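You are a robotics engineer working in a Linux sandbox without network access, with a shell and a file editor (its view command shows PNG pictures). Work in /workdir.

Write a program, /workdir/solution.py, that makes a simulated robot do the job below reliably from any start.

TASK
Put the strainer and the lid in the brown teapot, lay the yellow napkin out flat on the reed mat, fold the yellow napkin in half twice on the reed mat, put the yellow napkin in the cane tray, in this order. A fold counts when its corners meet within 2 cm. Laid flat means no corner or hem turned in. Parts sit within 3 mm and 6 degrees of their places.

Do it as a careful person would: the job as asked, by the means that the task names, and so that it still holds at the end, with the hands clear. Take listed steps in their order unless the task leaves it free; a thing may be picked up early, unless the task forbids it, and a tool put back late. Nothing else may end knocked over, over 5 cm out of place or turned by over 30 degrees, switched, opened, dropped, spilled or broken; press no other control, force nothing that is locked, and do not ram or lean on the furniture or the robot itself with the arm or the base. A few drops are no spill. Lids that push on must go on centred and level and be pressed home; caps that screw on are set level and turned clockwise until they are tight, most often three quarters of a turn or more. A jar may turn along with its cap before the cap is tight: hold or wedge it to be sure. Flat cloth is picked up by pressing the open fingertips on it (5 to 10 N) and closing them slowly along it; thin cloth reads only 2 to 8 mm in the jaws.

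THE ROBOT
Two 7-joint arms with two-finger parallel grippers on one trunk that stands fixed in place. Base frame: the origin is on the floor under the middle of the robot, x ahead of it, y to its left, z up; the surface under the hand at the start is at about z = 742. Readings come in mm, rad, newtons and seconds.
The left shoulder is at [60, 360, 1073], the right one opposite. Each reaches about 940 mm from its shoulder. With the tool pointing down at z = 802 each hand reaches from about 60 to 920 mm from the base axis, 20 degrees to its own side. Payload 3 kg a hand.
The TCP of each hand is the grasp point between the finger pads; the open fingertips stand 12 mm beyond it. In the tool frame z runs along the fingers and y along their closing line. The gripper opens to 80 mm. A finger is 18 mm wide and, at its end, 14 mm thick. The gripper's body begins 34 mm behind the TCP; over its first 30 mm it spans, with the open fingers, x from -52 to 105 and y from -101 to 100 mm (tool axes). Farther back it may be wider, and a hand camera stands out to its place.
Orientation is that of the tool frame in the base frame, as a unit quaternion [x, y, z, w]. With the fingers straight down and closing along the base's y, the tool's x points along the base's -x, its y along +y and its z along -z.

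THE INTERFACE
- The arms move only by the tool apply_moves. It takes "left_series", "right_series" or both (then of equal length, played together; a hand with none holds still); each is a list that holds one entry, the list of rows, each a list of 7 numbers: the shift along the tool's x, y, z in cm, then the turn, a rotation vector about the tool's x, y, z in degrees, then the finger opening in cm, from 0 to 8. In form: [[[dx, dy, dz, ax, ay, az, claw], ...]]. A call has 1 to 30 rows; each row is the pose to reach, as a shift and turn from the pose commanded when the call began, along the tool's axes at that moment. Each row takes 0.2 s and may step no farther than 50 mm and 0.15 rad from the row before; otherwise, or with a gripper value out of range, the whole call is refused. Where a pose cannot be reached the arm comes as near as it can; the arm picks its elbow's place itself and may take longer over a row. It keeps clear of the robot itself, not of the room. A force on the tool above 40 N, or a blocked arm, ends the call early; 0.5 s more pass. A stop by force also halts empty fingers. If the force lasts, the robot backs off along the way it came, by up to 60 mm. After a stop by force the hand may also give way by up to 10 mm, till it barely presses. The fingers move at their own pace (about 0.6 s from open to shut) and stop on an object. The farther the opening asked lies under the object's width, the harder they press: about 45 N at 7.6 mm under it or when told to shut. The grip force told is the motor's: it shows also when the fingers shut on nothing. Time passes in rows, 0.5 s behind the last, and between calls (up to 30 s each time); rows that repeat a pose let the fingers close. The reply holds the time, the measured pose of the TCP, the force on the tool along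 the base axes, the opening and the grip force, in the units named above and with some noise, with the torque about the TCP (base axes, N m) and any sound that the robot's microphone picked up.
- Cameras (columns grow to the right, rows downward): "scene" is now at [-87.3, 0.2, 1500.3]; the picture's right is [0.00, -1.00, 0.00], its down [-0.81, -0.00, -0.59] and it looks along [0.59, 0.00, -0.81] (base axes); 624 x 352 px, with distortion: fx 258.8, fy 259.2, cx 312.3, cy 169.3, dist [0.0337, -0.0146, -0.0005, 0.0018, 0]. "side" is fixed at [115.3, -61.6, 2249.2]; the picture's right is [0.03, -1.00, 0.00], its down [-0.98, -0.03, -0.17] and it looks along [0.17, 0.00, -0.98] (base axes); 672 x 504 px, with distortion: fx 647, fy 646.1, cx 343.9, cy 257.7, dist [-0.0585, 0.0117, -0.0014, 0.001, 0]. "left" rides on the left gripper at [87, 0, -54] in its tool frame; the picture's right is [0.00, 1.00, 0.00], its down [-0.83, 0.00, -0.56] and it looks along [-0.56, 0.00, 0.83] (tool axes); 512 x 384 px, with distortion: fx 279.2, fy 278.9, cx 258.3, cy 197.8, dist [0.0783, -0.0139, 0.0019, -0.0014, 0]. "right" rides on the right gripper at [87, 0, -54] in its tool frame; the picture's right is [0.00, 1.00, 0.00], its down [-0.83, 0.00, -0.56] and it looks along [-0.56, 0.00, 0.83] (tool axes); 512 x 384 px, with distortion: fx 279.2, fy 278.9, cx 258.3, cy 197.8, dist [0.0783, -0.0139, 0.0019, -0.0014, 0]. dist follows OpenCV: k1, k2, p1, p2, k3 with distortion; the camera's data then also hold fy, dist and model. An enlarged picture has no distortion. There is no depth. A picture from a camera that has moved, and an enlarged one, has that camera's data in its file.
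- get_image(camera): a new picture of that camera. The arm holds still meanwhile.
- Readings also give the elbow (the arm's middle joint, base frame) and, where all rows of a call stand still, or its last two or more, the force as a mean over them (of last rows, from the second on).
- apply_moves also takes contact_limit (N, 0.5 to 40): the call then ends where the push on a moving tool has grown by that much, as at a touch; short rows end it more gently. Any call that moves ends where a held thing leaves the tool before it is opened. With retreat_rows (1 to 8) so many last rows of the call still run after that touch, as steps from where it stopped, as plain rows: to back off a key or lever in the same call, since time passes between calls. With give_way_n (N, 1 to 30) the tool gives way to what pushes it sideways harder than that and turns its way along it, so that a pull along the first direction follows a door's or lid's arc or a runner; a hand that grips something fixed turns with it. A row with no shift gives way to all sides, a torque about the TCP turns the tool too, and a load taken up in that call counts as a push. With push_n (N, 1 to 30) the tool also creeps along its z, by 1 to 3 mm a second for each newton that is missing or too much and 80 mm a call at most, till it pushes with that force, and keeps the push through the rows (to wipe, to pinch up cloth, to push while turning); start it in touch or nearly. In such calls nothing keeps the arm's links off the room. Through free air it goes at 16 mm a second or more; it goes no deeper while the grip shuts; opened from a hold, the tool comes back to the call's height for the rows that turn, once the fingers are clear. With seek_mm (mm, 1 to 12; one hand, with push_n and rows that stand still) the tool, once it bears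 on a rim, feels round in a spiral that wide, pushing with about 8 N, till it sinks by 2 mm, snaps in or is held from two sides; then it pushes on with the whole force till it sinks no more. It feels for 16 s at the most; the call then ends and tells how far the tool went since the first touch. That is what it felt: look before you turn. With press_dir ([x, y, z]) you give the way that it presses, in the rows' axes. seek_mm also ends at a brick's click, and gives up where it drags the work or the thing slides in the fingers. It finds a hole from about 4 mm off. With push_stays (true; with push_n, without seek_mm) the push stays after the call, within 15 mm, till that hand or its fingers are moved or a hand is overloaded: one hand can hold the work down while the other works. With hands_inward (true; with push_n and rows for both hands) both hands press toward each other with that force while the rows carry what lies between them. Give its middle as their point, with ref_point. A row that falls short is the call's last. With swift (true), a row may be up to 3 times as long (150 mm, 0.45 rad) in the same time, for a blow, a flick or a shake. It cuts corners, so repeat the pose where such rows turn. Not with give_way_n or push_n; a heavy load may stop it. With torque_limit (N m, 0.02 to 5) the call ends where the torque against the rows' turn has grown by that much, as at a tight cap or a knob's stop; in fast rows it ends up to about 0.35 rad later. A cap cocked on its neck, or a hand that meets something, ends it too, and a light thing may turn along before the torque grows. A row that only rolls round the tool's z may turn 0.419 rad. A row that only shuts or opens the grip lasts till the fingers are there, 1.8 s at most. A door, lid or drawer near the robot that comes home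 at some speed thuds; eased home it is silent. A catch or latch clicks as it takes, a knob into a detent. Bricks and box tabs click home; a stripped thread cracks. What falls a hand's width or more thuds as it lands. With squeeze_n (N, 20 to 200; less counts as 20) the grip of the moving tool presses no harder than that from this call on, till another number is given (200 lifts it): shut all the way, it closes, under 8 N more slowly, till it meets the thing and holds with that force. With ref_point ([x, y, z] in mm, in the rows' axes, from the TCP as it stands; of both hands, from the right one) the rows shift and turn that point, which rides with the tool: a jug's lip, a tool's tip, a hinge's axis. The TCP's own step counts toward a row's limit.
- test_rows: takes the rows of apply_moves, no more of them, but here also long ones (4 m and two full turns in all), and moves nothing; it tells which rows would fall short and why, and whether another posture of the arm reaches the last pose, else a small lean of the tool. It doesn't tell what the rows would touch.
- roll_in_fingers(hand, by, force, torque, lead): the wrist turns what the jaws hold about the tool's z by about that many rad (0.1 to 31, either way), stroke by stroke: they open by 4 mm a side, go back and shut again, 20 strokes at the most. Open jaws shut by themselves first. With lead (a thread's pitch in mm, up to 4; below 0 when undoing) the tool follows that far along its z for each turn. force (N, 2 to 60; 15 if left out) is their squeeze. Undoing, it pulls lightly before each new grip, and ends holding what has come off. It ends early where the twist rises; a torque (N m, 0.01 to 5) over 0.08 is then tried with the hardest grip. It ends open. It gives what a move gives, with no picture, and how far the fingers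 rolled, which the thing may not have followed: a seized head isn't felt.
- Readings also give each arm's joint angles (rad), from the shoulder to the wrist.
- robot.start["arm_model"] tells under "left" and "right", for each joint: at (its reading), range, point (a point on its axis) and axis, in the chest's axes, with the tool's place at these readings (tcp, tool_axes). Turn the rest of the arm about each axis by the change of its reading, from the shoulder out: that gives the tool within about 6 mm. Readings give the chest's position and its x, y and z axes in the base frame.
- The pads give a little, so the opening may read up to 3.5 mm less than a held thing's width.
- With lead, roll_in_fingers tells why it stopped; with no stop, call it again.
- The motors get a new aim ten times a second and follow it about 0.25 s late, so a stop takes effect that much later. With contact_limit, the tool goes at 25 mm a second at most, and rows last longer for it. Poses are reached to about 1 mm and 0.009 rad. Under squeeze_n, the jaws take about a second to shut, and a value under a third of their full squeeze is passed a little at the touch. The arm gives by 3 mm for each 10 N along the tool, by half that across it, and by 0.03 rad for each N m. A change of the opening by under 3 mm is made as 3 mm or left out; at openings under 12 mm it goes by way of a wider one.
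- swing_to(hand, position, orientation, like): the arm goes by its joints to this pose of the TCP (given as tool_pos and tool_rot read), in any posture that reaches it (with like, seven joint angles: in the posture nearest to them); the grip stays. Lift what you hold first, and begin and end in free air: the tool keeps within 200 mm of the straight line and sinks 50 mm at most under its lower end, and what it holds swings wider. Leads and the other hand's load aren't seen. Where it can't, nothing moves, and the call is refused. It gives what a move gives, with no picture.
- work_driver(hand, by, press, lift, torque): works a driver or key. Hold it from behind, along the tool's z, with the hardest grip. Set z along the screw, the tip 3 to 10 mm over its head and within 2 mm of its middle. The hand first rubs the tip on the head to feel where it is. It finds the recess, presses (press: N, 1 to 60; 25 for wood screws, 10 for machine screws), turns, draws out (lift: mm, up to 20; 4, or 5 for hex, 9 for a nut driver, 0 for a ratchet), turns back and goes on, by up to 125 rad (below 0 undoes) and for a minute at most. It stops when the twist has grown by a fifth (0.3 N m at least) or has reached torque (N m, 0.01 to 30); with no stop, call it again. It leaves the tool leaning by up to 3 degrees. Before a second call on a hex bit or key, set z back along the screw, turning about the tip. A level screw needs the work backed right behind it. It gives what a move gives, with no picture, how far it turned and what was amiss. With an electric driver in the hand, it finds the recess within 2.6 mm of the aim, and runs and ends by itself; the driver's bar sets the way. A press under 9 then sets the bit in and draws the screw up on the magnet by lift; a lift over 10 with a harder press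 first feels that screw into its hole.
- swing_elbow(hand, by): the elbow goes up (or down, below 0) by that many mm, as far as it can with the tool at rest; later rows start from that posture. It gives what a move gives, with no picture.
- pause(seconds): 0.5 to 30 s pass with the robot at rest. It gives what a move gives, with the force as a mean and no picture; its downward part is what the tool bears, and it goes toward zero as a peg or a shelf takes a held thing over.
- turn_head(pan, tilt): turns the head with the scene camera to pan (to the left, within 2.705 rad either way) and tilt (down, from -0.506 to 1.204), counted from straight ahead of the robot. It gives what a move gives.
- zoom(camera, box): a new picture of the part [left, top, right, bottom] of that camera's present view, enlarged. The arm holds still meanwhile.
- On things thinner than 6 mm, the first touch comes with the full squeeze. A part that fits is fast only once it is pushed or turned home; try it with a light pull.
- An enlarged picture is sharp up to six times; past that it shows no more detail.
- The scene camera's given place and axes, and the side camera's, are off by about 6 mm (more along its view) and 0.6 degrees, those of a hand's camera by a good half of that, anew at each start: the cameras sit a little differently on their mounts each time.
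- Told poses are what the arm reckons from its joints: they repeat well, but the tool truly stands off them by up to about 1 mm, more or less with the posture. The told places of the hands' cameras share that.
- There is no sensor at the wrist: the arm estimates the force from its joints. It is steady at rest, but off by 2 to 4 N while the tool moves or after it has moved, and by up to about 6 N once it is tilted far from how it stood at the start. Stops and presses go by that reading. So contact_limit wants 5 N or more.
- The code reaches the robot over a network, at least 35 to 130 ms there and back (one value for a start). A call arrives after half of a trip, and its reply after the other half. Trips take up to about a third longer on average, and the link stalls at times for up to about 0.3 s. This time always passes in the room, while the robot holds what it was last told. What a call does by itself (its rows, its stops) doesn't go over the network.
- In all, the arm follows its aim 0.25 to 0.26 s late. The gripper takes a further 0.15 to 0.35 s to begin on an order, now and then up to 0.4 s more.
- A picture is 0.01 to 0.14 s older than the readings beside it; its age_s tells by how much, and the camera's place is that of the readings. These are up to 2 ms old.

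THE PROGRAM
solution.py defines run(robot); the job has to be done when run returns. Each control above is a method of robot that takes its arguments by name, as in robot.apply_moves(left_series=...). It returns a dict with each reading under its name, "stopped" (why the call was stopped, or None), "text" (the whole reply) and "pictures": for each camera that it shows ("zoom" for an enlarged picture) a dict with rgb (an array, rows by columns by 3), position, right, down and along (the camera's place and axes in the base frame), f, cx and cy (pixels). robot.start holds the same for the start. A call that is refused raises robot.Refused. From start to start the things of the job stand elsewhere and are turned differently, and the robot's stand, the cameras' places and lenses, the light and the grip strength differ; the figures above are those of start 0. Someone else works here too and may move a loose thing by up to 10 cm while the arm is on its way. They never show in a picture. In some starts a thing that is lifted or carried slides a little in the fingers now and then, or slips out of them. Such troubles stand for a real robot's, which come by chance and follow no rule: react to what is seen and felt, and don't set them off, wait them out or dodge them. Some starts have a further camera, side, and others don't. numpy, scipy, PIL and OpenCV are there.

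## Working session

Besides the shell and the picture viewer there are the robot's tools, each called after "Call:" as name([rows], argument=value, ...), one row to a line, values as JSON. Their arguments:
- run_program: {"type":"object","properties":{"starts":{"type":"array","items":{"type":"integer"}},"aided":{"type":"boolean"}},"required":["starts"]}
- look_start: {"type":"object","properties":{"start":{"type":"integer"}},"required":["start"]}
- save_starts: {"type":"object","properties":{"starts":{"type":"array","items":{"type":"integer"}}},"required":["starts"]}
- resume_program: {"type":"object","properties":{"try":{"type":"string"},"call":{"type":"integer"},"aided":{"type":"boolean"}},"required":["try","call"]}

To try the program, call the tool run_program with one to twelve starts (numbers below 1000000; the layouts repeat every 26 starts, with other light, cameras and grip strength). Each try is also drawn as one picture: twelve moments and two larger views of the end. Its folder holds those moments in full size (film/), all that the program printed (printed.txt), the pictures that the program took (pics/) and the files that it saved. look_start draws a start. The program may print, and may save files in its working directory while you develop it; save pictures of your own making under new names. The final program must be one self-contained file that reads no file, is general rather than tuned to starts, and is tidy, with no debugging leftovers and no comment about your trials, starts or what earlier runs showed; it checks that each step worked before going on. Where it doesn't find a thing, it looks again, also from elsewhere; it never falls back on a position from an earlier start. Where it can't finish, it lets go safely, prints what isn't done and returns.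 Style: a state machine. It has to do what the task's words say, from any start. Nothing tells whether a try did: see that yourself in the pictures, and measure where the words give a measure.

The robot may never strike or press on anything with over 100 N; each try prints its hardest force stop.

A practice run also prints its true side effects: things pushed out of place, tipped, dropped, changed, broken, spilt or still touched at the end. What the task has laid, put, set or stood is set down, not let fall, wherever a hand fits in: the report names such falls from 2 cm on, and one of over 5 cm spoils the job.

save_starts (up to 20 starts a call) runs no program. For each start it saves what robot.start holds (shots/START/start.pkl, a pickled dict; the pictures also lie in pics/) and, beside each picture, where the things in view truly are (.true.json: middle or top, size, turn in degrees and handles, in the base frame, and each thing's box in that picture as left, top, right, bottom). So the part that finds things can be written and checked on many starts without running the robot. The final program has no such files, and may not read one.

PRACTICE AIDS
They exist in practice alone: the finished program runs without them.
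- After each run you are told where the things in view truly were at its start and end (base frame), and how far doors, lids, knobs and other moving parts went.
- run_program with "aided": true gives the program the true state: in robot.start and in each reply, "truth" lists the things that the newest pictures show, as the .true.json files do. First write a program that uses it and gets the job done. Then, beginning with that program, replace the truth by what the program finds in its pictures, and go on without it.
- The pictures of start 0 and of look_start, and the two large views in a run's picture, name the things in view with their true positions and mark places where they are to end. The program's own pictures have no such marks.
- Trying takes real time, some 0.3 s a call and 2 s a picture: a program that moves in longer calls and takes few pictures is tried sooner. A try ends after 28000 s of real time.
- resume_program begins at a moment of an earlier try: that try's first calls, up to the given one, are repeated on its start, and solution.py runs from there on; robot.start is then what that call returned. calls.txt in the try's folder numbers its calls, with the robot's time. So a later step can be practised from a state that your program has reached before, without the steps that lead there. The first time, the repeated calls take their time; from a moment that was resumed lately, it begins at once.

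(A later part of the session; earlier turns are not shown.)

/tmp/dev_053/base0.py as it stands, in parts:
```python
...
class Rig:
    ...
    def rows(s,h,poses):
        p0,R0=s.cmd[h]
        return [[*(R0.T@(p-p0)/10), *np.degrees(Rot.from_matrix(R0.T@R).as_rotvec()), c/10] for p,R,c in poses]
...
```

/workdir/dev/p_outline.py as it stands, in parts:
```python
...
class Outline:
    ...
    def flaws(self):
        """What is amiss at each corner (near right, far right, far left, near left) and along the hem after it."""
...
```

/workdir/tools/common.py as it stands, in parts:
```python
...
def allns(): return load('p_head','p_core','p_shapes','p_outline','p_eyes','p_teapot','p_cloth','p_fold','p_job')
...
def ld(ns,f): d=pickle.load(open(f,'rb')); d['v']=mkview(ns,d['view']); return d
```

```bash
cd /workdir; cat dev/x_exp.py dev/d_trace.py tools/mk.sh tools/layers.py tools/common.py
```

```text
def variant():
    p='/workdir/dev/queue.txt'; q=open(p).read().split(); open(p,'w').write(' '.join(q[1:])); log('VARIANT',q[0]); return q[0]
def snap(j,tag,hands=HANDS):
    for h in hands:
        r=j.arms.call('get_image',camera=h); cv2.imwrite(f's{NCALL[0]:03d}_{tag}_{h}.png',r['pictures'][h]['rgb'][:,:,::-1])
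def zs(j,tag,h,w=110):
    r=j.arms.call('zoom',camera=h,box=[256-w,max(384-int(1.5*w),0),256+w,384]); cv2.imwrite(f's{NCALL[0]:03d}_{tag}_{h}.png',r['pictures']['zoom']['rgb'][:,:,::-1])
def feel(j,h,spot,tag,yaw=0,claw=0.,dip=0):
    a=j.arms; R=turn(at(along(yaw),0),dip)@tool(yaw); P=lambda z,s=20:To(at(spot,MAT_Z+fingertip_drop(R,claw)+z),R,claw,s)
    a.move({h:[P(40,45),P(10)]},rest=2); out=[f'F0 {a.force(h)[2]:.1f} dz {a.pose(h)[0][2]-P(10).position[2]:.1f}']
    for z in(3,1,-1,-3,-5):
        a.move({h:[P(z,4)]},rest=2); out.append(f'{z}:({a.pose(h)[0][2]-P(0).position[2]:.1f},{a.force(h)[2]:.0f}N)')
    a.move({h:[P(40)]}); log('FEEL',tag,*out)
def tips(tag,j,h,d):
    M=np.array([[*d,0],[*across(d),0],[0,0,1]]); p=j.arms.pose(h)[0]; C=C4(); C=C[np.linalg.norm(C-p,axis=1)<90]
    log('TIPS',tag,'z',round(p[2]-742-12,1),'F',j.arms.force(h),'o',j.arms.opening(h),*[(M@(c-p)).round().astype(int) for c in C])
def scoop1(j,h,tip,d,side,dip,firm=3,pin=28,inset=14,tag='t',grow=0,pics=True):
    """one upright hand on the corner tip; d inward along the strip, side inward across it"""
    a=j.arms; yaw=heading(side); wide=pin+8
    def S(c,above,step=3,more=0,dip=dip):
        R=turn(at(across(d),0),-dip)@tool(yaw); return j.stop(h,tip+inset*side+(pin+more-c/2)*d,R,above,c,step)
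    a.travel({h:S(wide,130,45),other(h):j.eyes.parked(other(h),tip)})
    a.move({h:[S(wide,30,40),S(wide,8,14),S(wide,-firm)]},rest=1); tips('down',j,h,d); pics and zs(j,tag+'a',h)
    cs=np.linspace(wide,0,12)
    a.move({h:[S(c,-firm,dip=dip+grow*(1-c/wide)) for c in (wide,*cs[:7])]},lead=True,rest=1); tips('half',j,h,d); pics and zs(j,tag+'b',h)
    a.move({h:[S(c,-firm,dip=dip+grow*(1-c/wide)) for c in (*cs[6:],0)]},lead=True,rest=1); tips('shut',j,h,d); pics and zs(j,tag+'c',h)
    j.lift({h:[S(0,5),S(0,22,8,8)]},rest=1); tips('lift',j,h,d); zs(j,tag+'d',h,200)
    return S
def scoop2(j,h,tip,d,side,dip,firm=3,pin=28,inset=14,tag='t',tries=3):
    a=j.arms; yaw=heading(side); wide=pin+8
    def S(c,above,step=3,more=0):
        R=turn(at(across(d),0),-dip)@tool(yaw); return j.stop(h,tip+inset*side+(pin+more-c/2)*d,R,above,c,step)
    a.travel({h:S(wide,130,45),other(h):j.eyes.parked(other(h),tip)})
    a.move({h:[S(wide,30,40),S(wide,8,14),S(wide,-firm)]}); tips('down',j,h,d)
    for k in range(tries):
        if k:
            a.move({h:[S(0,5,10),S(0,0)]+[S(c,0,6) for c in np.linspace(8,wide,6)]+[S(wide,0),S(wide,-firm)]},lead=True); tips('open',j,h,d); zs(j,tag+f'{k}o',h)
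        a.move({h:[S(c,-firm) for c in (wide,*np.linspace(wide,0,12),0)]},lead=True); tips('shut',j,h,d)
        j.lift({h:[S(0,5),S(0,22,8,8)]},rest=1); tips('lift',j,h,d); zs(j,tag+f'{k}l',h,140)
        C=C4(); C=C[np.linalg.norm(C-a.pose(h)[0],axis=1)<90]
        if C[:,2].min()>755 and a.opening(h)<4.5: break
    a.move({h:[S(0,5,10),S(0,2),S(24,2),S(24,2),S(24,40,12)]})
def film(j,tag):
    if 'head' not in HOOK:
        j.arms.call('turn_head',pan=-0.45,tilt=0.85); HOOK['head']=View(j.arms.call('get_image',camera='scene')['pictures']['scene'])
    p=j.arms.pose('right')[0]; u=HOOK['head'].pixels([p[0],p[1]+40,790]); w=44
    r=j.arms.call('zoom',camera='scene',box=[int(u[0]-w),int(u[1]-.75*w),int(u[0]+w),int(u[1]+.75*w)]); cv2.imwrite(f's{NCALL[0]:03d}_{tag}.png',r['pictures']['zoom']['rgb'][:,:,::-1])
def own(tag,d):
    C=C4(); D=np.linalg.norm(C[:,None]-C,axis=-1).max(); s=across(d); b=C[C[:,2].argmin()] if not HOOK.get('ref') else C[HOOK['ref']]
    log('OWN',tag,*[np.array([(c-b)[:2]@d,(c-b)[:2]@s,c[2]-742]).round().astype(int) for c in C],f'3D {D:.0f}',JOB[0].arms.opening('right'))
def stow2(j,bite=40,dip=1.5,firm=5,tow=90,release='pin',side2=0,pics=True,tail=None,strokes=(),aside=0,more=0,press=()):
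    arms=a=j.arms; table=j.table; hand='right'
    middle,*sides=j.napkin.box(); side=max(sides,key=lambda s:abs(unit(s)@j.crease_side)); v=unit(side)*np.sign(side@j.crease_side)
    u=across(v)*np.sign(across(v)@(C4()[:,:2].mean(0)-middle)); outward=-u if side2 else v
    direction=along(table.tray_yaw-90); edge=j.napkin.nearest(middle+outward*74+(side2-1 if side2 else 0)*v+aside*u)
    end=table.tray-50*along(table.tray_yaw)+(NAPKIN/4-bite+8+more)*direction; swing=wrap(heading(direction)-heading(outward)); end=end+aside*turn(UP,swing)[:2,:2]@u
    yaw=min((heading(outward)+90,heading(outward)-90),key=lambda y:max(abs(arms.roll(hand,edge,y)),abs(arms.roll(hand,end,y+swing))))
    D=lambda:-turn(UP,yaw_of(a.pose(hand)[1])-yaw)[:2,:2]@v
    for k,(off,start,inside,above) in enumerate(press):
        y2=min((heading(v),heading(v)+180),key=lambda y:abs(arms.roll(hand,edge,y))); S=lambda ins,z,c,st:j.stop(hand,edge+off*u-ins*v,tool(y2),z,c,st)
        if not k: a.travel({hand:S(start,135,4,45),other(hand):j.eyes.parked(other(hand),edge)}); own('before',-v); snap(j,'before',[hand])
        a.move({hand:[S(start,30,4,40),S(start,18,4,12),S(inside,2,4,4),S(inside,above,4,3)]},rest=1); own('pressed',-v)
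        a.move({hand:[S(inside,above,c,9) for c in np.linspace(4,80,12)]},lead=True,rest=1); own('swept',-v)
        a.move({hand:[S(inside,30,80,12),S(inside,135,80,40)]}); own('up',-v); snap(j,'pressed',[hand])
    R,wide=turn(at(across(outward),0),dip)@tool(yaw),bite+9
    way=[j.stop(hand,edge-(bite-c/2+.1*(wide-c))*outward,R,above,c,step) for c,above,step in((wide,135,45),(wide,28,45),(wide,8,12),*((c,-firm,3) for c in(wide,*np.linspace(wide,0,12),0)),(0,28,10))]
    a.travel({hand:way[0],other(hand):j.eyes.parked(other(hand),edge)}); own('start',D())
    a.move({hand:way[1:4]}); a.move({hand:way[4:-1]},lead=True); own('shut',D()); j.lift({hand:way[-1:]},rest=1); own('lift',D()); 0
    knots=np.array([arms.aim[hand][0][:2],edge+10*outward+30*direction,end-280*direction,end-220*direction]); way=[]
    for share in np.linspace(0,1,9)[1:]:
        spot=np.array([1,3,3,1])*share**np.arange(4)*(1-share)**np.arange(3,-1,-1)@knots; point=at(spot,MAT_Z+FINGERTIP+30+(tow-30)*share)
        way.append(To(point,arms.leaned(hand,point,tool(yaw+swing*min(1.4*share,1))),step=20))
    way+=[To(at(end-back*direction,TRAY_Z+FINGERTIP+above),step=step) for back,above,step in tail or((165,tow-3,20),(75,tow-3,18),(42,56,15),(15,28,15),(0,9,8))]
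    for k0,k1 in[(0,8)]+[(k,k+1) for k in range(8,len(way))]:
        a.move({hand:way[k0:k1]}); own(f'tow{k1}',D())
        if pics and k1 in(13,): film(j,f'tow{k1}')
    R=a.aim[hand][1]
    if release=='pin':
        R2=turn(at(across(direction),0),-1.)@R
        a.move({hand:[j.stop(hand,end,R,-2,0,4)]*2}); own('pressed',D())
        a.move({hand:[j.stop(hand,end+c/2*direction,R2,-2,c,5) for c in np.linspace(0,bite+14,10)]},lead=True,rest=1); own('opened',D()); 0
    else:
        a.move({hand:[To(),To(at(end+12*direction,a.aim[hand][0][2]),claw=24.,step=4),To()]}); own('opened',D()); 0
    a.move({hand:[To(a.raised(hand,TRAY_Z+50),step=10),To(a.raised(hand,SAFE_HEIGHT),step=25)]}); own('away',D()); snap(j,'away',[hand])
    for pin,off,above in strokes:
        R=turn(at(across(direction),0),2.5)@tool(yaw+swing); su=across(direction)*np.sign(across(direction)@(C4()[:,:2].mean(0)-end))
        S=lambda c,z,st:j.stop(hand,end+(pin-c/2)*direction+off*su,R,z,c,st)
        a.move({hand:[S(4,50,35),S(4,12,14),S(4,above,3)]}); own('down',D())
        a.move({hand:[S(c,above,9) for c in np.linspace(4,76,14)]},lead=True); own('stroked',D())
        a.move({hand:[S(76,45,12),S(76,100,30)]}); own('up',D()); snap(j,'stroked',[hand])
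def stow3(j,bite=46,dip=1.5,firm=5,tow=70,aside=45,creep=0.,stroke=-1,sdip=0,rel=24,slant=0):
    arms=a=j.arms; table=j.table; hand='right'
    middle,*sides=j.napkin.box(); side=max(sides,key=lambda s:abs(unit(s)@j.crease_side)); v=-unit(side)*np.sign(side@j.crease_side)
    u=across(v)*np.sign(across(v)@(C4()[:,:2].mean(0)-middle)); outward=v
    direction=along(table.tray_yaw-90); edge=j.napkin.nearest(middle+outward*74+aside*u); swing=wrap(heading(direction)-heading(outward))
    end=table.tray-50*along(table.tray_yaw)+(NAPKIN/4-bite)*direction+aside*turn(UP,swing)[:2,:2]@u
    yaw=min((heading(outward)+90,heading(outward)-90),key=lambda y:max(abs(arms.roll(hand,edge,y)),abs(arms.roll(hand,end,y+swing))))
    D=lambda:turn(UP,yaw_of(a.pose(hand)[1])-yaw)[:2,:2]@v
    R,wide=turn(at(across(outward),0),dip)@tool(yaw),bite+9
    way=[j.stop(hand,edge-(bite-c/2+creep*(wide-c))*outward,R,above,c,step) for c,above,step in((wide,135,45),(wide,28,45),(wide,8,12),*((c,-firm,3) for c in(wide,*np.linspace(wide,0,14),0)),(0,28,10))]
    a.travel({hand:way[0],other(hand):j.eyes.parked(other(hand),edge)}); own('start',D())
    a.move({hand:way[1:4]}); a.move({hand:way[4:-1]},lead=True); own('shut',D()); j.lift({hand:way[-1:]},rest=1); own('lift',D()); zs(j,'lift',hand,200)
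    knots=np.array([arms.aim[hand][0][:2],edge+10*outward+30*direction,end-280*direction,end-220*direction]); way=[]
    for share in np.linspace(0,1,9)[1:]:
        spot=np.array([1,3,3,1])*share**np.arange(4)*(1-share)**np.arange(3,-1,-1)@knots; point=at(spot,MAT_Z+FINGERTIP+30+(tow-30)*share)
        way.append(To(point,arms.leaned(hand,point,tool(yaw+swing*min(1.4*share,1))),step=20))
    way+=[To(at(end-back*direction,TRAY_Z+FINGERTIP+above),step=step) for back,above,step in((165,tow-3,20),(75,tow-3,18),(42,50,15),(15,25,15),(0,7,8))]
    for k0,k1 in((0,8),(8,10),(10,13)):
        a.move({hand:way[k0:k1]}); own(f'tow{k1}',D()); film(j,f'tow{k1}')
    R=a.aim[hand][1]; S=lambda pin,c,z,st:j.stop(hand,end+(pin+c/2)*direction,R,z,c,st)
    a.move({hand:[S(0,c,7,5) for c in(0,8,16,rel,rel)]+[S(0,rel,50,14)]},lead=True); own('opened',D()); zs(j,'opened',hand,250)
    if stroke is not None:
        p=bite-68; R=turn(at(across(direction),0),sdip)@R
        a.move({hand:[S(p,4,50,35),S(p,4,12,14),S(p,4,stroke,3)]}); own('down',D())
        a.move({hand:[S(p,c,stroke,9) for c in np.linspace(4,74,14)]+[S(p,74,45,12)]},lead=True); own('stroked',D())
    a.move({hand:[To(a.raised(hand,TRAY_Z+50),step=10),To(a.raised(hand,SAFE_HEIGHT),step=25)]}); own('away',D()); snap(j,'away',[hand])
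def run(robot):
    j=revive(Spy(robot),'/workdir/runs/059_start137/memo_end.pkl'); a=j.arms; HOOK['ref']=1; STATE[0]='lab'
    d=pickle.load(open(sorted(__import__('glob').glob('/workdir/runs/059_start137/v*napkin.pkl'))[0],'rb')); v=View.__new__(View); v.__dict__.update(d['view']); v.rgb=v.rgb.astype(np.float32)
    j.napkin=j.table.napkin_in(v,d['c'],280)
    eval(variant())


# ======== development only
import os, time, pickle, re, json, traceback
np.set_printoptions(precision=1, suppress=True, linewidth=200)
T0=time.time(); LOG=open('log.txt','a'); START=int((re.findall(r'start(\d+)',os.getcwd()) or [0])[-1])
TRUTH={}; NCALL=[0]; NOW=[0.]; STATE=['']; JOB=[None]; HOOK={}
def log(*a): print(f'[{NCALL[0]} {NOW[0]:.0f}s {time.time()-T0:.0f}]',*a,file=LOG,flush=True)
def note_truth(r):
    for t in r.get('truth',[]): TRUTH[t['name']]=t
def cloth():
    n=TRUTH.get('yellow napkin')
    if not n: return ''
    C=np.array(n['own_corners']); D=np.linalg.norm(C[:,None]-C,axis=-1)
    return f"open {n['lies_open']} near {np.sort(D,1)[:,1].max():.0f} all {D.max():.0f} {C.astype(int).tolist()}"
def parts(): return [(k[-6:],TRUTH[k]['centre'],TRUTH[k]['tilt']) for k in ('teapot strainer','brown teapot lid','brown teapot') if k in TRUTH]
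def hands(): 
    a=JOB[0].arms; return ' '.join(f"{h[0].upper()}{a.pose(h)[0]} F{a.force(h)} o{a.opening(h)} g{a.grip(h)}" for h in HANDS)
class Spy:
    def __init__(s,robot): s.r=robot; s.start=robot.start; s.Refused=robot.Refused; note_truth(robot.start)
    def __getattr__(s,name):
        def f(**a):
            NCALL[0]+=1
            try: r=getattr(s.r,name)(**a)
            except s.Refused as e: log('   REFUSED',name,str(e)[:200]); raise
            note_truth(r); NOW[0]=r.get('t',NOW[0])
            if name=='apply_moves' and HOOK.get('text'): log(r['text'][:1500])
            if name=='swing_to': log('   SWING',a['hand'],'like' in a)
            if r.get('stopped'): log('   STOP',r['stopped'][:90],[r.get(h+'_opening') for h in HANDS])
            if name in('apply_moves','test_rows') and ('short' in r['text'] or 'sound' in r['text']): log('   TEXT' if name!='test_rows' else '   TEST',[l[:170] for l in r['text'].split('\n') if 'short' in l or 'sound' in l])
            if name=='apply_moves' and ('push_n' in a or 'contact_limit' in a): log('   moved',{k:v for k,v in a.items() if k in('push_n','contact_limit')},*[f"{h[0].upper()}{np.array(r[h+'_tool_pos'])} F{np.array(r[h+'_ft_force'])} o{r[h+'_opening']}" for h in HANDS if h+'_series' in a])
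            return r
        return f
def wrap_method(cls,name,after):
    old=getattr(cls,name)
    def new(self,*a,**k):
        r=old(self,*a,**k); after(self,r,*a,**k); return r
    new.__name__=name; setattr(cls,name,new)
def _moved(s,r,ways,*a,**k):
    off={h:(round(dist(s.pose(h)[0],s.aim[h][0]),1),round(float(Rotation.from_matrix(s.aim[h][1].T@s.pose(h)[1]).magnitude()),3)) for h in ways}
    if not r or any(a>3.5 and s.pose(h)[0][2]>775 or b>.03 for h,(a,b) in off.items()): log('   move',r,off)
wrap_method(Arms,'move',_moved)
def keep(tag,view,**more):
    t=JOB[0].table
    pickle.dump(dict(view={**view.__dict__,'rgb':view.rgb.astype(np.float16)},truth=dict(TRUTH),state=STATE[0],mat=t.mat,tray=t.tray,tray_yaw=t.tray_yaw,pot=t.pot,**more),open(f'v{NCALL[0]:04d}_{STATE[0]}_{tag}.pkl','wb'))
LAST=[None]
def _seen(s,r,cam,*a): LAST[0]=(r,cam); (STATE[0] in('survey','find_part','pick_part','seat_part','check_seat','fold_once','fold_again','stow') and keep(cam,r))
wrap_method(Eyes,'view',_seen); wrap_method(Eyes,'close_up',_seen)
def quadlog(o):
    if o.area<7e4: return ''
    q=np.array([f.point for f in o.flaws()[::2]]); return 'L'+str(np.r_[np.linalg.norm(np.roll(q,-1,0)-q,axis=1),dist(q[0],q[2]),dist(q[1],q[3])].round().astype(int))
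def _napkin(s,o):
    keep('napkin',LAST[0][0],hand=LAST[0][1],c=o.middle,did=HOOK.get('did',''),held=s.held); b=o.box()
    log('NAPKIN after',HOOK.get('did',''),'area',round(o.area/841),'box',np.linalg.norm(b[1:],axis=1),'flaws',np.array([f.size for f in o.flaws()]) if o.area>7e4 else '',cloth(),quadlog(o))
wrap_method(ClothWork,'see_napkin',_napkin)
def _closer(s,o):
    if STATE[0] in('check_fold','check_stowed'):
        h=LAST[0][1]; keep('close',s.eyes.close_up(h,at(o.middle,MAT_Z),175 if s.folds==1 else 115),hand=h,c=o.middle,did=HOOK.get('did',''),folds=s.folds,crease=s.crease_side)
wrap_method(ClothWork,'see_napkin',_closer)
wrap_method(ClothWork,'pinch',lambda s,r,g: log('   pinch',r,[(x.spot,round(x.yaw),x.tilt,int(x.out.any())) for x in g.values()],[s.arms.opening(h) for h in g]))
wrap_method(ClothWork,'press',lambda s,r,g: log('   press',[(round(float(r[h]-s.touch(g[h])[2]),1),float(s.arms.force(h)[2])) for h in g]))
wrap_method(ClothWork,'slide',lambda s,r,*a,**k: log('   slide',r,*a))
wrap_method(ClothWork,'lift',lambda s,r,w,**k: log('   lift',r,[(s.arms.opening(h),s.arms.grip(h)) for h in w],cloth() if STATE[0][:4] in('fold','stow') else ''))
def C4(): return np.array(TRUTH['yellow napkin']['own_corners'],float)
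def stage(tag): log('   STAGE',tag,json.dumps(dict(C=C4().tolist(),L=JOB[0].arms.pose('left')[0].tolist(),R=JOB[0].arms.pose('right')[0].tolist(),o=[JOB[0].arms.opening(h) for h in HANDS])))
def zkeep(j,tag,w=120):
    for h in HANDS:
        r=j.arms.call('zoom',camera=h,box=[256-w,max(384-int(w*1.5),0),256+w,384]); keep(tag+'_'+h,View(r['pictures']['zoom'],j.eyes.gains[h]).remounted(j.eyes.errors[h]),pose=j.arms.pose(h))
def _over(s,stops):
    stage('grip')
    if s.folds: zkeep(s,'lift',200)
    for k in range(len(stops)):
        if not s.arms.move(s.joined(stops[k:k+1])): return False
        stage(f'arc{k}')
    return True
if HOOK.get('split',True): FoldStates.carry_over=_over
def _letgo(s,plan):
    s.arms.move(s.joined(plan.opening[:6]),lead=True); stage('open'); s.arms.move(s.joined(plan.opening[6:])); s.arms.move(s.joined(plan.stroke),lead=True)
FoldStates.let_go=_letgo
_fold=FoldStates.fold
def _fold2(s,quad): log('   QUAD',json.dumps(np.round(quad,1).tolist())); stage('start'); return _fold(s,quad)
FoldStates.fold=_fold2
wrap_method(FoldStates,'stow',lambda s,r: stage('stowed'))
wrap_method(FoldStates,'scoop',lambda s,r,*a: stage('scooped'))
wrap_method(FoldStates,'fold',lambda s,r,*a: (stage('done'),log('   fold',r.__name__,s.napkin_at,s.crease_side)))
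wrap_method(TeapotStates,'see_part',lambda s,r,*a,**k: log('   see',r,parts()[int(s.part is LID):][:1]))
wrap_method(Table,'pot_in',lambda s,r,*a: log('   pot',r,parts()))
wrap_method(Table,'find_mat',lambda s,r: log('   mat',s.mat,TRUTH.get('reed mat',{}).get('top'),s.eyes.errors['left'],s.eyes.errors['right']))
wrap_method(Table,'find_tray',lambda s,r: log('   tray',s.tray,s.tray_yaw,TRUTH.get('cane tray',{}).get('centre')))
MEMO=('chance','tries','steps_done','spot','foot','hand','clutter','napkin_at','held','stalls','widest','misses','quad','cures','folds','crease_side')
def memo(j): return dict(job={k:getattr(j,k) for k in MEMO},lid=j.part is LID,table={k:getattr(j.table,k) for k in('mat','tray','pot','tray_yaw')},eyes=dict(errors=j.eyes.errors,gains=j.eyes.gains,mount=j.eyes.mount,lens={h:v.__dict__ for h,v in j.eyes.lens.items()}),start={k:j.arms.robot.start[k] for k in('arm_model','chest position','pictures')},claw=j.arms.claw,aim=j.arms.aim,truth=dict(TRUTH))
def drive(j,state,limit):
    JOB[0]=j; prev=''
    try:
        while state and NOW[0]<limit and state.__name__!=HOOK.get('until'):
            STATE[0]=n=state.__name__
            if n in('spread','check_fold','find_part','check_stowed'): pickle.dump(memo(j),open(f'memo{NCALL[0]:04d}_{n}.pkl','wb'))
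            if n in('drag','lay','comb','iron','tauten','turn_round','fold_once','fold_again','turn_strip','draw_near','stow','knead') or n=='centre' and prev!='comb': HOOK['did']=n+(str(j.worst) if n in('comb','iron') else '')
            log('STATE',n,*(parts() if n in('check_seat','part_slipped') or n=='spread' and 'did' not in HOOK else []))
            state=state(); prev=n
            if state is None and HOOK.get('again'): log('DONE',cloth()); j.tries.clear(); state=j.start_over
    except Stuck as e: log('STUCK',e); print('Stuck',e)
    except Exception: log('CRASH',traceback.format_exc()); print(traceback.format_exc())
    j.withdraw(); log('END',j.steps_done,cloth()); print('steps',j.steps_done,'t',NOW[0])
def revive(robot,path):
    m=pickle.load(open(path,'rb')); r=robot.pause(seconds=0.5); robot.start={**r,**m['start']}; TRUTH.update(m['truth']); j=Job(robot)
    for k,v in m['job'].items(): setattr(j,k,v)
    for k,v in m['table'].items(): setattr(j.table,k,v)
    j.part=LID if m['lid'] else STRAINER; j.eyes.errors=m['eyes']['errors']; j.eyes.gains=m['eyes']['gains']; j.eyes.mount=m['eyes']['mount'];  JOB[0]=j; return j
def run(robot):
    j=Job(Spy(robot)); drive(j,j.survey,LIMIT)
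#!/bin/bash
# mk.sh            clean build;   mk.sh LIMIT [extra.py]   development build
cd /workdir/dev; cat p_head.py p_core.py p_shapes.py p_outline.py p_eyes.py p_teapot.py p_cloth.py p_fold.py p_job.py > ../solution.py
if [ -n "$1" ]; then cat d_trace.py >> ../solution.py; echo "LIMIT=$1" >> ../solution.py; fi
if [ -n "$2" ]; then cat $2 >> ../solution.py; fi
python3 -m py_compile ../solution.py && wc -l ../solution.py
import sys,glob,re,json,numpy as np
def i(v): return '('+','.join(f'{x:.0f}' for x in v)+')'
for run in sys.argv[1].split(','):
  for f in sorted(glob.glob(f'/workdir/runs/{run}*/log.txt')):
    st={}; kind=None
    for l in open(f):
        if 'STATE fold_' in l: kind=l.split()[-1]; st={} if kind=='fold_again' else st
        if ' QUAD ' in l: Q=np.array(json.loads(l.split('QUAD')[1]))
        if ' STAGE ' in l:
            m=re.search(r'STAGE (\S+) (.*)',l); S={k:np.array(v) for k,v in json.loads(m[2]).items()}
            if kind=='fold_once':
                if m[1]=='start': near=np.argsort(S['C'][:,0])[:2]
                continue
            st[m[1]]=S
            if m[1]!='stowed' or 'open' not in st: continue
            d=Q[1:3].mean(0)-Q[[0,3]].mean(0); d/=np.linalg.norm(d); C0=st['start']['C']; o=np.argsort(C0[:,:2]@d); src,dst=o[:2],o[2:]
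            s=np.array([-d[1],d[0]]); s*=np.sign(s@(C0[:,:2].mean(0)-Q.mean(0)))
            order=[*sorted(dst,key=lambda k:k in near),*sorted(src,key=lambda k:k not in near)]
            out=[f.split('start')[1].split('/')[0]]
            for k in('done','scooped','stowed'):
                C=st[k]['C'][order]; dd,ss=d,s
                if k=='stowed': dd=np.array([0,1.]); ss=np.array([np.sign(C[:,0].mean()-S['R'][0]),0])
                R=C-C[0]; out+=['|',k[:4],'v',i(R[1:,:2]@dd),'u',i(R[1:,:2]@ss),'z',i(R[1:,2])] if k!='arc7' else ['z',i(C[2:,2]-st[k]['R'][2])]
            print(*out,'base moved',i([(st['scooped']['C'][order[0]]-st['done']['C'][order[0]])[:2]@d]),'jaw',st['scooped']['o'][1],S['o'][1],'head',round(np.degrees(np.arctan2(d[1],d[0]))))
import sys, glob, pickle, numpy as np, cv2, re
def load(*parts):
    ns={}; exec(compile(''.join(open(f'/workdir/dev/{p}.py').read() for p in parts),'parts','exec'),ns); return ns
def mkview(ns,d):
    v=ns['View'].__new__(ns['View']); v.__dict__.update(d); v.rgb=v.rgb.astype(np.float32); return v
def sheet(ims,cols,out='/tmp/m.png',w=None):
    if w: ims=[cv2.resize(i,(w,int(w*i.shape[0]/i.shape[1])),interpolation=cv2.INTER_AREA) for i in ims]
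    H=max(i.shape[0] for i in ims); W=max(i.shape[1] for i in ims); o=[]
    for i in ims:
        if i.ndim==2: i=np.dstack([i]*3)
        c=np.zeros((H,W,3),np.uint8); c[:i.shape[0],:i.shape[1]]=i; o.append(c)
    while len(o)%cols: o.append(o[0]*0)
    cv2.imwrite(out,np.vstack([np.hstack(o[k:k+cols]) for k in range(0,len(o),cols)]))
np.set_printoptions(precision=2, suppress=True, linewidth=200)
def allns(): return load('p_head','p_core','p_shapes','p_outline','p_eyes','p_teapot','p_cloth','p_fold','p_job')
def C(T,n): t=T[n]; return np.array(t.get('centre') or t['top'],float)
def bgr(rgb): return np.clip(rgb[:,:,::-1],0,255).astype(np.uint8).copy()
def label(im,t,y=14): cv2.putText(im,t,(2,y),0,.45,(0,0,0),3); cv2.putText(im,t,(2,y),0,.45,(255,255,255),1); return im
def ld(ns,f): d=pickle.load(open(f,'rb')); d['v']=mkview(ns,d['view']); return d
```

```bash
cd /workdir; cat dev/p_teapot.py; cat tools/closes.py tools/seq.py tools/stages.py; nproc; free -g
```

```text
# ---------------------------------------------------------------- the strainer and the lid

class TeapotStates:
    """The left hand fetches a part to the mat, the right hand seats it in the teapot."""

    LOW_CARRY = 16.0

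    def find_part(self):
        self.count("finding the " + self.part.name, 10)
        for place in self.table.places(self.spot):
            view = self.eyes.view(self.eyes.go_over(at(place, MAT_Z)))
            self.spot = find_round(view, self.part.look, place, 330, self.table.floor, self.table.pot)
            if self.spot is not None:
                self.note_clutter(view, place)
                return self.pick_part
        raise Stuck(f"the {self.part.name} was not found standing on the table")

    def note_clutter(self, view, place):
        """Notes what a carried part has to keep clear of, as (point, room, height)."""
        napkin = self.table.napkin_in(view, place, 380, 2.0)
        lid = find_round(view, LID.look, place, 330, self.table.floor, self.table.pot) if self.part is STRAINER else None
        if napkin.found:
            self.napkin_at = napkin.middle
            self.clutter["napkin"] = [(point, 45.0, 65.0) for point in napkin.edge[::15]]
        if lid is not None:
            self.clutter["lid"] = [(lid[:2], 85.0, LID.height)]

    def lift_over(self, points):
        """How high a part has to be carried along these points."""
        heights = [height for things in self.clutter.values() for point, room, height in things
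                   if np.linalg.norm(points - point, axis=1).min() < room]
        return self.LOW_CARRY + max(heights + [TRAY_RIM_Z - TABLE_Z] * int(self.table.in_tray(points, 35).any()), default=0.0)

    def grasp_point(self, spot, rotation):
        return spot + (self.part.grip - 6) * UP - 6 * rotation[:, 2] + 6 * rotation[2, 0] * rotation[:, 0]

    def choose_hand(self):
        """The right hand, held as the teapot needs it, if it reaches the part so; else the left."""
        rotation = self.arms.leaned("right", at(self.table.pot, 840), tool(90))
        if self.arms.spare("right", self.grasp_point(self.spot, rotation), rotation) > 0:
            return "right", rotation
        bearing = self.arms.bearing("left", self.spot)
        options = [tool(bearing)] + [tool(bearing - 180, -tilt) for tilt in range(4, 49, 2)]
        return "left", next((r for r in options if self.arms.spare("left", self.grasp_point(self.spot, r), r) > -6), options[-1])

    def pick_part(self):
        self.count("gripping the " + self.part.name, 14)
        arms, part = self.arms, self.part
        self.hand, rotation = hand, _ = self.choose_hand()
        hover, back = self.grasp_point(self.spot, rotation) - 75 * rotation[:, 2], -rotation[:, 2]
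        above = at(hover, max(hover[2], SAFE_HEIGHT))
        arms.travel({hand: To(above, arms.leaned(hand, above, rotation), part.claw),
                     other(hand): self.eyes.parked(other(hand), self.spot)})
        arms.move({hand: [To(hover, rotation)]}, rest=1)
        seen = self.see_part(hand, 75)
        if seen is None:
            return self.find_part
        moved, self.spot = dist(seen, self.spot), seen
        if moved > 25:
            return self.pick_part
        grasp = self.grasp_point(seen, rotation)
        grasp += at(unit(back[:2]), 0) * np.clip(-arms.spare(hand, grasp, rotation) - 18, 0, 14)
        arms.move({hand: [To(grasp + 30 * back, step=25)]})
        arrived = arms.move({hand: [To(grasp, step=5)]}, contact_limit=7)
        still = self.see_part(hand, 45, least=0.26)
        if arrived and still is not None and dist(still, seen) < 8:
            offset = seen - arms.pose(hand)[0]
            self.foot = offset - rotation[:, 1] * (offset @ rotation[:, 1])
            arms.move({hand: [To(claw=0.0), To()]}, squeeze_n=25)
            if self.holds_part():
                return self.seat_part if hand == "right" else self.set_part_on_mat
        self.let_part_go()
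        return self.pick_part

    def on_pot(self, spot):
        return dist(spot[:2], self.table.pot) < 30

    def see_part(self, hand, half, **options):
        view = self.eyes.close_up(hand, self.spot + self.part.look.height * UP, half)
        if self.on_pot(self.spot):
            return self.lid_on_pot(view)
        return find_round(view, self.part.look, self.spot, half, self.table.floor, self.table.pot, **options)

    def lid_on_pot(self, view):
        """The foot of the lid on the teapot, by its knob or else by its rim."""
        found = (find_round(view, look, self.table.pot, 25, lambda _: LID.seat, least=least) for look, least in ((KNOB, 0.6), (SEATED_LID, 0.35)))
        return next((foot for foot in found if foot is not None), None)

    def holds_part(self):
        return abs(self.arms.opening(self.hand) - self.part.width) < 3

    def let_part_go(self):
        position, rotation = self.arms.aim[self.hand]
        self.arms.move({self.hand: [To(claw=self.part.claw), To(), To(position - 70 * rotation[:, 2], step=25)]}, squeeze_n=200)

    def carry(self, *feet, step=28.0, **options):
        """Takes the part's foot through these points. True if it is still in the fingers."""
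        self.arms.move({self.hand: [To(foot - self.foot, step=step) for foot in feet]}, **options)
        self.spot = self.arms.pose(self.hand)[0] + self.foot
        return self.holds_part()

    def part_slipped(self):
        self.arms.move({self.hand: [To(self.arms.shifted(self.hand, 50 * UP), step=25)]}, squeeze_n=200)
        return self.check_seat if dist(self.spot[:2], self.table.pot) < 90 else self.find_part

    def set_part_on_mat(self):
        """Puts the part down where both hands reach it."""
        def way(goal):
            return np.linspace(start[:2], goal, 25)

        start = self.spot
        goals = [self.table.mat + (x, y) for x in range(-150, 151, 30) for y in range(-60, 151, 30)]
        goal = min(goals, key=lambda g: dist(g, (590, -20)) + 3 * self.lift_over(way(g)) + 30 * self.lift_over(g[None]))
        height = TABLE_Z + self.lift_over(way(goal))
        if not (self.carry(at(start[:2] + 5 * unit(goal - start[:2]), height), step=12)
                and self.carry(at(goal, height), at(goal, MAT_Z + 13))
                and self.carry(at(goal, MAT_Z - 5), step=4, contact_limit=5)):
            return self.part_slipped
        self.let_part_go()
        self.spot = at(goal, MAT_Z)
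        return self.pick_part

    def seat_part(self):
        """Carries the part low to the teapot, looks at its mouth, and lowers the part until it bears."""
        part, table = self.part, self.table
        start, over = self.spot, (825.0 if part is STRAINER else STRAINER.seat + STRAINER.height) + 20
        gate = table.pot + unit(start[:2] - table.pot) * min(210, dist(start[:2], table.pot))
        low = max(TABLE_Z + self.lift_over(np.linspace(start[:2], gate, 25)), start[2] + self.LOW_CARRY)
        if not (self.carry(at(start, low), step=12) and self.carry(at(gate, low), at(gate, over))):
            return self.part_slipped
        for _ in range(2):
            if not self.carry(at(table.pot + (0, 50), over), rest=1):
                return self.part_slipped
            pot = table.pot_in(self.eyes.close_up("right", at(table.pot, over - 22), 60), table.pot, 60)
            if pot is None:
                break
            table.pot = pot
            if not self.carry(at(pot, over - 2), step=20):
                return self.part_slipped
            self.arms.settle("right")
            aim = self.arms.aim["right"][0] + self.foot
            if not self.carry(at(aim, part.seat - 6), step=5, contact_limit=6):
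                return self.part_slipped
            if -4 < self.spot[2] - part.seat < (20 if part is STRAINER else 4.5):
                self.let_part_go()
                return self.check_seat
            if not self.carry(at(aim, over), step=12):
                return self.part_slipped
        return self.put_part_back if self.carry(at(table.pot + (0, 210), over)) else self.part_slipped

    def put_part_back(self):
        following = self.set_part_on_mat()
        self.table.find_tray()
        return following

    def check_seat(self):
        table = self.table
        view = self.eyes.close_up(self.eyes.go_over(at(table.pot, 840), "right", 90, 170), at(table.pot, 840), 70)
        ring = find_round(view, STRAINER.look, table.pot, 70, lambda _: STRAINER.seat)
        if self.part is STRAINER and ring is not None:
            table.pot, self.part = ring[:2], LID
            self.spot = None
            self.clutter.pop("lid", None)
            self.done("put the strainer in the teapot")
            return self.find_part
        lid = self.lid_on_pot(view) if self.part is LID and ring is None else None
        if lid is None:
            return self.find_part
        if dist(lid[:2], table.pot) > 2.6:
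            self.spot = lid
            return self.pick_part
        self.done("put the lid on the teapot")
        return self.spread
import sys; sys.path.insert(0,'/workdir/tools')
from common import *
ns=allns()
# closes.py cols width half RUNGLOB did1,did2 : plans of the close pictures, true corners marked
cols,w,half=map(int,sys.argv[1:4]); ims=[]
for run in sys.argv[4].split(','):
  for r in sorted(glob.glob(f'/workdir/runs/{run}')):
    last=None
    for f in sorted(glob.glob(r+'/v*close.pkl')):
        d=ld(ns,f)
        if d['did'] not in sys.argv[5].split(','): continue
        Cn=np.array(d['truth']['yellow napkin']['own_corners'],float)
        p=ns['Plan'](d['v'],d['c'],half,746,2*half/w); im=bgr(p.rgb*1.0)
        for k,c in enumerate(Cn):
            ray=c-d['v'].position; q=d['v'].position+ray*(746-d['v'].position[2])/ray[2]
            u=p.pixels(q).astype(int); cv2.circle(im,tuple(map(int,u)),2,[(0,0,255),(0,160,0),(255,0,0),(255,0,255)][k],-1)
        im=np.ascontiguousarray(im[::-1,::-1]); label(im,r.split('start')[-1]+' '+d['did'][-5:]+str([round(c[2]-742) for c in Cn])+f" {np.linalg.norm(Cn[:,None]-Cn,axis=-1).max():.0f}"); ims.append(im)
sheet(ims,cols)
import sys,glob,re
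for f in sorted(glob.glob(f'/workdir/runs/{sys.argv[1]}*/log.txt')):
    out=[]
    for l in open(f):
        m=re.search(r'\[(\d+) (\d+)s.*NAPKIN after (\S*) area (\d+).*flaws (\[.*?\])? open (\S+) near (\d+) all (\d+)',l)
        if m:
            d=m[3]; x=f"{d}:{m[6][1:] if m[6][0]=='0' else m[6]}"
            if m[5]: x+='/'+str(int(max(map(float,m[5][1:-1].split()))))
            if d[:4] in('fold','stow'): x+=f"({m[7] if d=='fold_once' else m[8]})@{m[2]}"
            if not out or out[-1].split('@')[0]!=x.split('@')[0]: out.append(x)
        elif 'STUCK' in l or 'CRASH' in l: out.append(l.strip()[:70])
        elif 'pinch False' in l: out.append('MISS')
        elif 'slide False' in l: out.append('noslide')
        elif 'part_slipped' in l: out.append('slip')
        elif ' DONE ' in l: out.append('DONE')
        elif 'STOP' in l and 'as much as' not in l and 'held thing' not in l: out.append('STOP')
        elif ' END ' in l: out.append('END'+l.split('END')[1][:2]+' t='+l.split()[1])
    print(f.split('/')[-2][4:],' '.join(out)); print()
import sys,glob,re,json,numpy as np
np.set_printoptions(precision=0,suppress=True,linewidth=220)
def folds(f):
    cur=None; var=''
    for l in open(f):
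        if 'VARIANT' in l: var=l.split('VARIANT')[1].strip()
        if 'STATE fold_' in l: cur=dict(kind=l.split()[-1],var=var,st={})
        elif cur is not None and ' QUAD ' in l: cur['Q']=np.array(json.loads(l.split('QUAD')[1]))
        elif cur is not None and ' STAGE ' in l:
            m=re.search(r'STAGE (\S+) (.*)',l); cur['st'][m[1]]={k:np.array(v) for k,v in json.loads(m[2]).items()}
            if m[1]=='done':
                if 'grip' in cur['st']: yield cur
                cur=None
def i(v): return '('+','.join(f'{x:.0f}' for x in v)+')'
if __name__=='__main__':
  for kind in('fold_once','fold_again'):
    print(kind)
    for f in sorted(glob.glob(f'/workdir/runs/{sys.argv[1]}*/log.txt')):
        for c in folds(f):
            if c['kind']!=kind: continue
            Q=c['Q']; d=(Q[1:3].mean(0)-Q[[0,3]].mean(0)); d/=np.linalg.norm(d); s=np.array([-d[1],d[0]]); M=np.array([[*d,0],[*s,0],[0,0,1]])
            S=c['st']; C0=S['start']['C']; last=[k for k in S if k.startswith('arc')][-1]
            out=[f.split('start')[1].split('/')[0].rjust(3),'V'+c['var'],'o',str(S['grip']['o'].tolist())]
            if kind=='fold_once':
                idx=[np.linalg.norm(C0[:,:2]-q,axis=1).argmin() for q in Q]
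                out+=['len',i([np.linalg.norm(C0[idx[a]]-C0[idx[b]]) for a,b in((0,1),(3,2),(0,3),(1,2))])]
                for a,b,h in((0,1,'R'),(3,2,'L')):
                    a,b=idx[a],idx[b]
                    out+=['|',h,'tip',i(M@(S['grip']['C'][a]-S['grip'][h])),'drag',i((M@(S[last]['C'][b]-C0[b]))[:2]),'sw',i((M@(S['done']['C'][b]-S[last]['C'][b]))[:2]),'err',i(M@(S['done']['C'][a]-S['done']['C'][b]))]
            else:
                o=np.argsort(C0[:,:2]@d); src,dst=o[:2],o[2:]; h='R' if (C0[src,:2].mean(0)-Q.mean(0))@s<0 else 'L'
                out+=[h,'pre',i(M@(C0[src[0]]-C0[src[1]])),i(M@(C0[dst[0]]-C0[dst[1]])),'tips',*[i(M@(S['grip']['C'][a]-S['grip'][h])) for a in src],'drag',*[i((M@(S[last]['C'][b]-C0[b]))[:2]) for b in dst],'end',*[i(M@(S['done']['C'][a]-S['done']['C'][dst].mean(0))) for a in (*src,dst[0])]]
            print(*out)
2
               total        used        free      shared  buff/cache   available
Mem:               3           0           3           0           0           3
Swap:              0           0           0
```

```bash
cd /workdir; cat tools/preflat.py; ls runs | sed 's/_start.*//' | sort | uniq -c | tail -30; du -sh runs; df -h . | tail -1; python3 tools/seq.py 067
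```

```text
import sys; sys.path.insert(0,'/workdir/tools')
from common import *
ns=allns()
# corners of the napkin as last seen before the first fold, worst first
items=[]
for run in sys.argv[1].split(','):
  for r in sorted(glob.glob(f'/workdir/runs/{run}_*')):
    fs=sorted(glob.glob(r+'/v*napkin.pkl')); ds=[ld(ns,f) for f in fs]
    for d,e in zip(ds,ds[1:]):
        if e['did']!='fold_once' or d['did']=='fold_once' or d['truth']['yellow napkin']['lies_open']<.8: continue
        Cn=np.array(d['truth']['yellow napkin']['own_corners'],float)
        plan=ns['Plan'](d['v'],d['c'],280,743,1.); o=ns['Outline'](plan,np.zeros(plan.seen.shape,bool))
        for fl in o.flaws()[::2]:
            c=Cn[np.linalg.norm(Cn[:,:2]-fl.point,axis=1).argmin()]; err=np.linalg.norm(c[:2]-fl.point)
            p=ns['Plan'](d['v'],fl.point-20*fl.outward,45,743,90/200); im=bgr(p.rgb*1.1)
            ray=c-d['v'].position; q=d['v'].position+ray*(743-d['v'].position[2])/ray[2]
            cv2.circle(im,tuple(map(int,p.pixels(q))),2,(0,0,255),-1); cv2.circle(im,tuple(map(int,p.pixels(fl.point))),2,(255,0,0),-1)
            im=np.ascontiguousarray(im[::-1,::-1]); label(im,f"{r.split('start')[1]} e{err:.0f} z{c[2]-742:.0f} m{fl.size+10:.0f}"); items.append((-err,len(items),im))
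items.sort(); print(np.round([-x[0] for x in items]).astype(int)); sheet([x[2] for x in items[:int(sys.argv[2])]],9)
      1 046
      1 047
      1 048
      1 049
      1 050
      1 051
      1 052
     12 053
     12 054
      1 055
      1 056
      1 057
      1 058
      1 059
      1 060
      1 061
      1 062
      1 063
      1 064
      1 065
      1 066
     12 067
      1 068
      1 069
      1 070
      1 071
      1 072
      1 073
      1 074
      1 075
21G	runs
/dev/vda        252G   23G   59G  29% /
start153 :.22 drag:.31 lay:.65 lay:.94/13 comb0:.96/0 iron3:.94/6 comb4:.96/6 iron4:.97/1 tauten:.98/2 fold_once:.5(16)@317 turn_strip:.51 fold_again:.27(20)@369 stow:.25(17)@402 END 5 t=405s

start154 :.22 drag:.28 lay:.64 lay:.93/21 comb6:.96/12 comb4:.99/3 comb4:.98/4 iron4:.92/1 tauten:.97/-6 fold_once:.49(11)@312 turn_strip:.49 fold_again:.28(170)@371 stow:.26(167)@404 END 5 t=407s

start155 :.25 drag:.37 STOP lay:.72 lay:.97/1 STOP iron3:.95/-2 tauten:.97/-3 fold_once:.48(14)@281 turn_strip:.49 fold_again:.27(18)@335 stow:.23(25)@368 END 5 t=371s

start156 slip slip :.21 drag:.28 drag:.52 lay:.57 lay:.86/22 comb2:.93/13 iron2:.92/7 comb2:.94/8 iron2:.9/9 iron4:.93/9 lay:.94/6 comb0:.95/6 iron0:.95/5 comb0:.96/6 iron1:.95/6 tauten:.96/5 tauten:.96/4 fold_once:.49(31)@494 turn_strip:.51 fold_again:.26(32)@555 stow:.25(33)@593 END 5 t=597s

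start157 :.27 MISS drag:.31 drag:.42 lay:.74 lay:.94/22 comb6:.98/0 fold_once:.5(12)@289 turn_strip:.5 fold_again:.26(14)@345 stow:.26(23)@385 END 5 t=388s

start158 slip [36 51s 80] STUCK the strainer was not found standing on the table END 0 t=54s

start159 slip :.23 drag:.4 lay:.38 lay:.95/5 iron3:.95/-4 tauten:.99/-7 fold_once:.51(24)@268 turn_strip:.51 fold_again:.28(139)@322 stow:.26(32)@355 END 5 t=358s

start160 :.27 drag:.42 lay:.45 lay:.68 lay:.84/4 tauten:.93/4 iron0:.93/3 iron1:.93/3 turn_round:.91/4 comb7:.93/4 iron7:.94/2 fold_once:.93/5(279)@333 iron6:.94/4 iron6:.94/3 tauten:.94/4 fold_once:.5(11)@413 turn_strip:.51 fold_again:.27(22)@470 stow:.25(18)@503 END 5 t=506s

start161 :.21 drag:.27 MISS lay:.26 lay:.44 lay:.56 lay:.87/19 comb2:.94/19 comb6:.95/5 comb4:.96/4 iron4:.97/0 tauten:.99/-2 fold_once:.51(15)@403 turn_strip:.51 fold_again:.27(16)@457 stow:.26(23)@497 END 5 t=505s

start162 slip :.25 drag:.37 lay:.41 lay:.49 lay:.8/20 lay:.94/5 comb2:.94/4 iron5:.93/2 iron4:.94/1 tauten:.98/1 fold_once:.49(7)@384 turn_strip:.5 fold_again:.27(21)@441 stow:.25(35)@473 END 5 t=476s

start163 :.22 drag:.44 lay:.37 lay:.39 lay:.45 lay:.52 lay:.91/47 comb4:.97/3 comb4:.96/3 tauten:.98/3 fold_once:.49(13)@376 turn_strip:.5 fold_again:.27(17)@434 stow:.25(21)@467 END 5 t=470s

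start164 :.21 drag:.34 lay:.48 lay:.94/-1 tauten:.97/-5 fold_once:.48(14)@241 turn_strip:.49 fold_again:.27(16)@303 stow:.26(15)@336 END 5 t=338s
```

```bash
cd /workdir; cat > tools/flawstat.py <<'E'
import sys; sys.path.insert(0,'/workdir/tools')
from common import *
ns=allns(); rows=[]
for run in sys.argv[1].split(','):
  for f in sorted(glob.glob(f'/workdir/runs/{run}_*/v*spread_napkin.pkl')):
    d=ld(ns,f); n=d['truth']['yellow napkin']
    if n['lies_open']<.88: continue
    Cn=np.array(n['own_corners'],float)
    plan=ns['Plan'](d['v'],d['c'],280,743,1.); o=ns['Outline'](plan,np.zeros(plan.seen.shape,bool))
    F=o.flaws()
    for k,fl in enumerate(F):
        c=Cn[np.linalg.norm(Cn[:,:2]-fl.point,axis=1).argmin()]
        rows.append((f,k,fl.size,np.linalg.norm(c[:2]-fl.point),c[2]-742,n['lies_open'],fl.point,fl.outward,c))
pickle.dump(rows,open('/tmp/flaws.pkl','wb'))
R=np.array([r[2:5] for r in rows if r[1]%2==0]); print(len(R))
for a,b in zip([-12,-6,-4,-2,-1,0,1,2,3,4,6,9],[-6,-4,-2,-1,0,1,2,3,4,6,9,60]):
    m=(R[:,0]>=a)&(R[:,0]<b); print(a,b,m.sum(),np.sort(R[m,1]).round().astype(int)[-25:])
H=np.array([r[2] for r in rows if r[1]%2]); print(np.histogram(H,[-20,-8,-6,-4,-2,0,2,4,6,9,15,60]))
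E
time python3 tools/flawstat.py 053,054,067
```

```text
956
-12 -6 285 [ 6  6  6  6  6  7  7  7  7  7  7  7  7  8  8  8  8  8  8  8  9  9 54 61 61]
-6 -4 174 [ 6  6  6  6  6  6  6  6  6  6  6  6  6  7  7  8  8  8  8  8  8 10 10 10 12]
-4 -2 131 [ 7  8  8  8  8  8  8  8  8  8  8  8  9  9  9 10 10 11 12 12 12 12 13 13 13]
-2 -1 53 [ 7  7  7  7  7  7  7  7  7  7  8  8  9  9 10 10 10 10 12 12 12 13 14 14 15]
-1 0 43 [ 7  7  8  8  8  8  8  9  9  9  9  9  9 10 10 10 10 10 11 11 11 11 12 13 15]
0 1 20 [ 5  7  7  7  8  8  8  9  9  9  9 10 10 11 11 11 11 12 14 17]
1 2 26 [ 8  9  9  9 10 10 10 10 10 11 11 12 12 12 12 12 13 14 15 16 17 18 19 20 20]
2 3 21 [ 9  9 10 10 10 11 11 12 13 13 14 14 14 15 15 17 18 18 18 19 28]
3 4 23 [ 9  9  9 10 10 11 12 13 13 14 14 15 15 17 18 18 19 19 20 20 20 21 22]
4 6 46 [16 17 17 17 18 18 18 18 18 18 18 18 18 18 19 19 20 20 20 20 21 23 26 26 27]
6 9 54 [25 25 25 26 26 26 26 26 26 26 27 27 27 27 27 28 28 28 28 28 28 29 29 29 37]
9 60 80 [ 53  53  54  54  55  55  55  56  56  57  59  61  64  80  92  95  97 101 103 104 104 108 110 111 112]
(array([257, 314,  98,  71,  63,  51,  50,  26,   9,  15,   2]), array([-20,  -8,  -6,  -4,  -2,   0,   2,   4,   6,   9,  15,  60]))
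real	0m17.591s
user	0m15.893s
sys	0m1.753s
```

```bash
cd /workdir; python3 tools/closes.py 6 320 105 '067*' fold_again,stow
```

```text
(no output)
```

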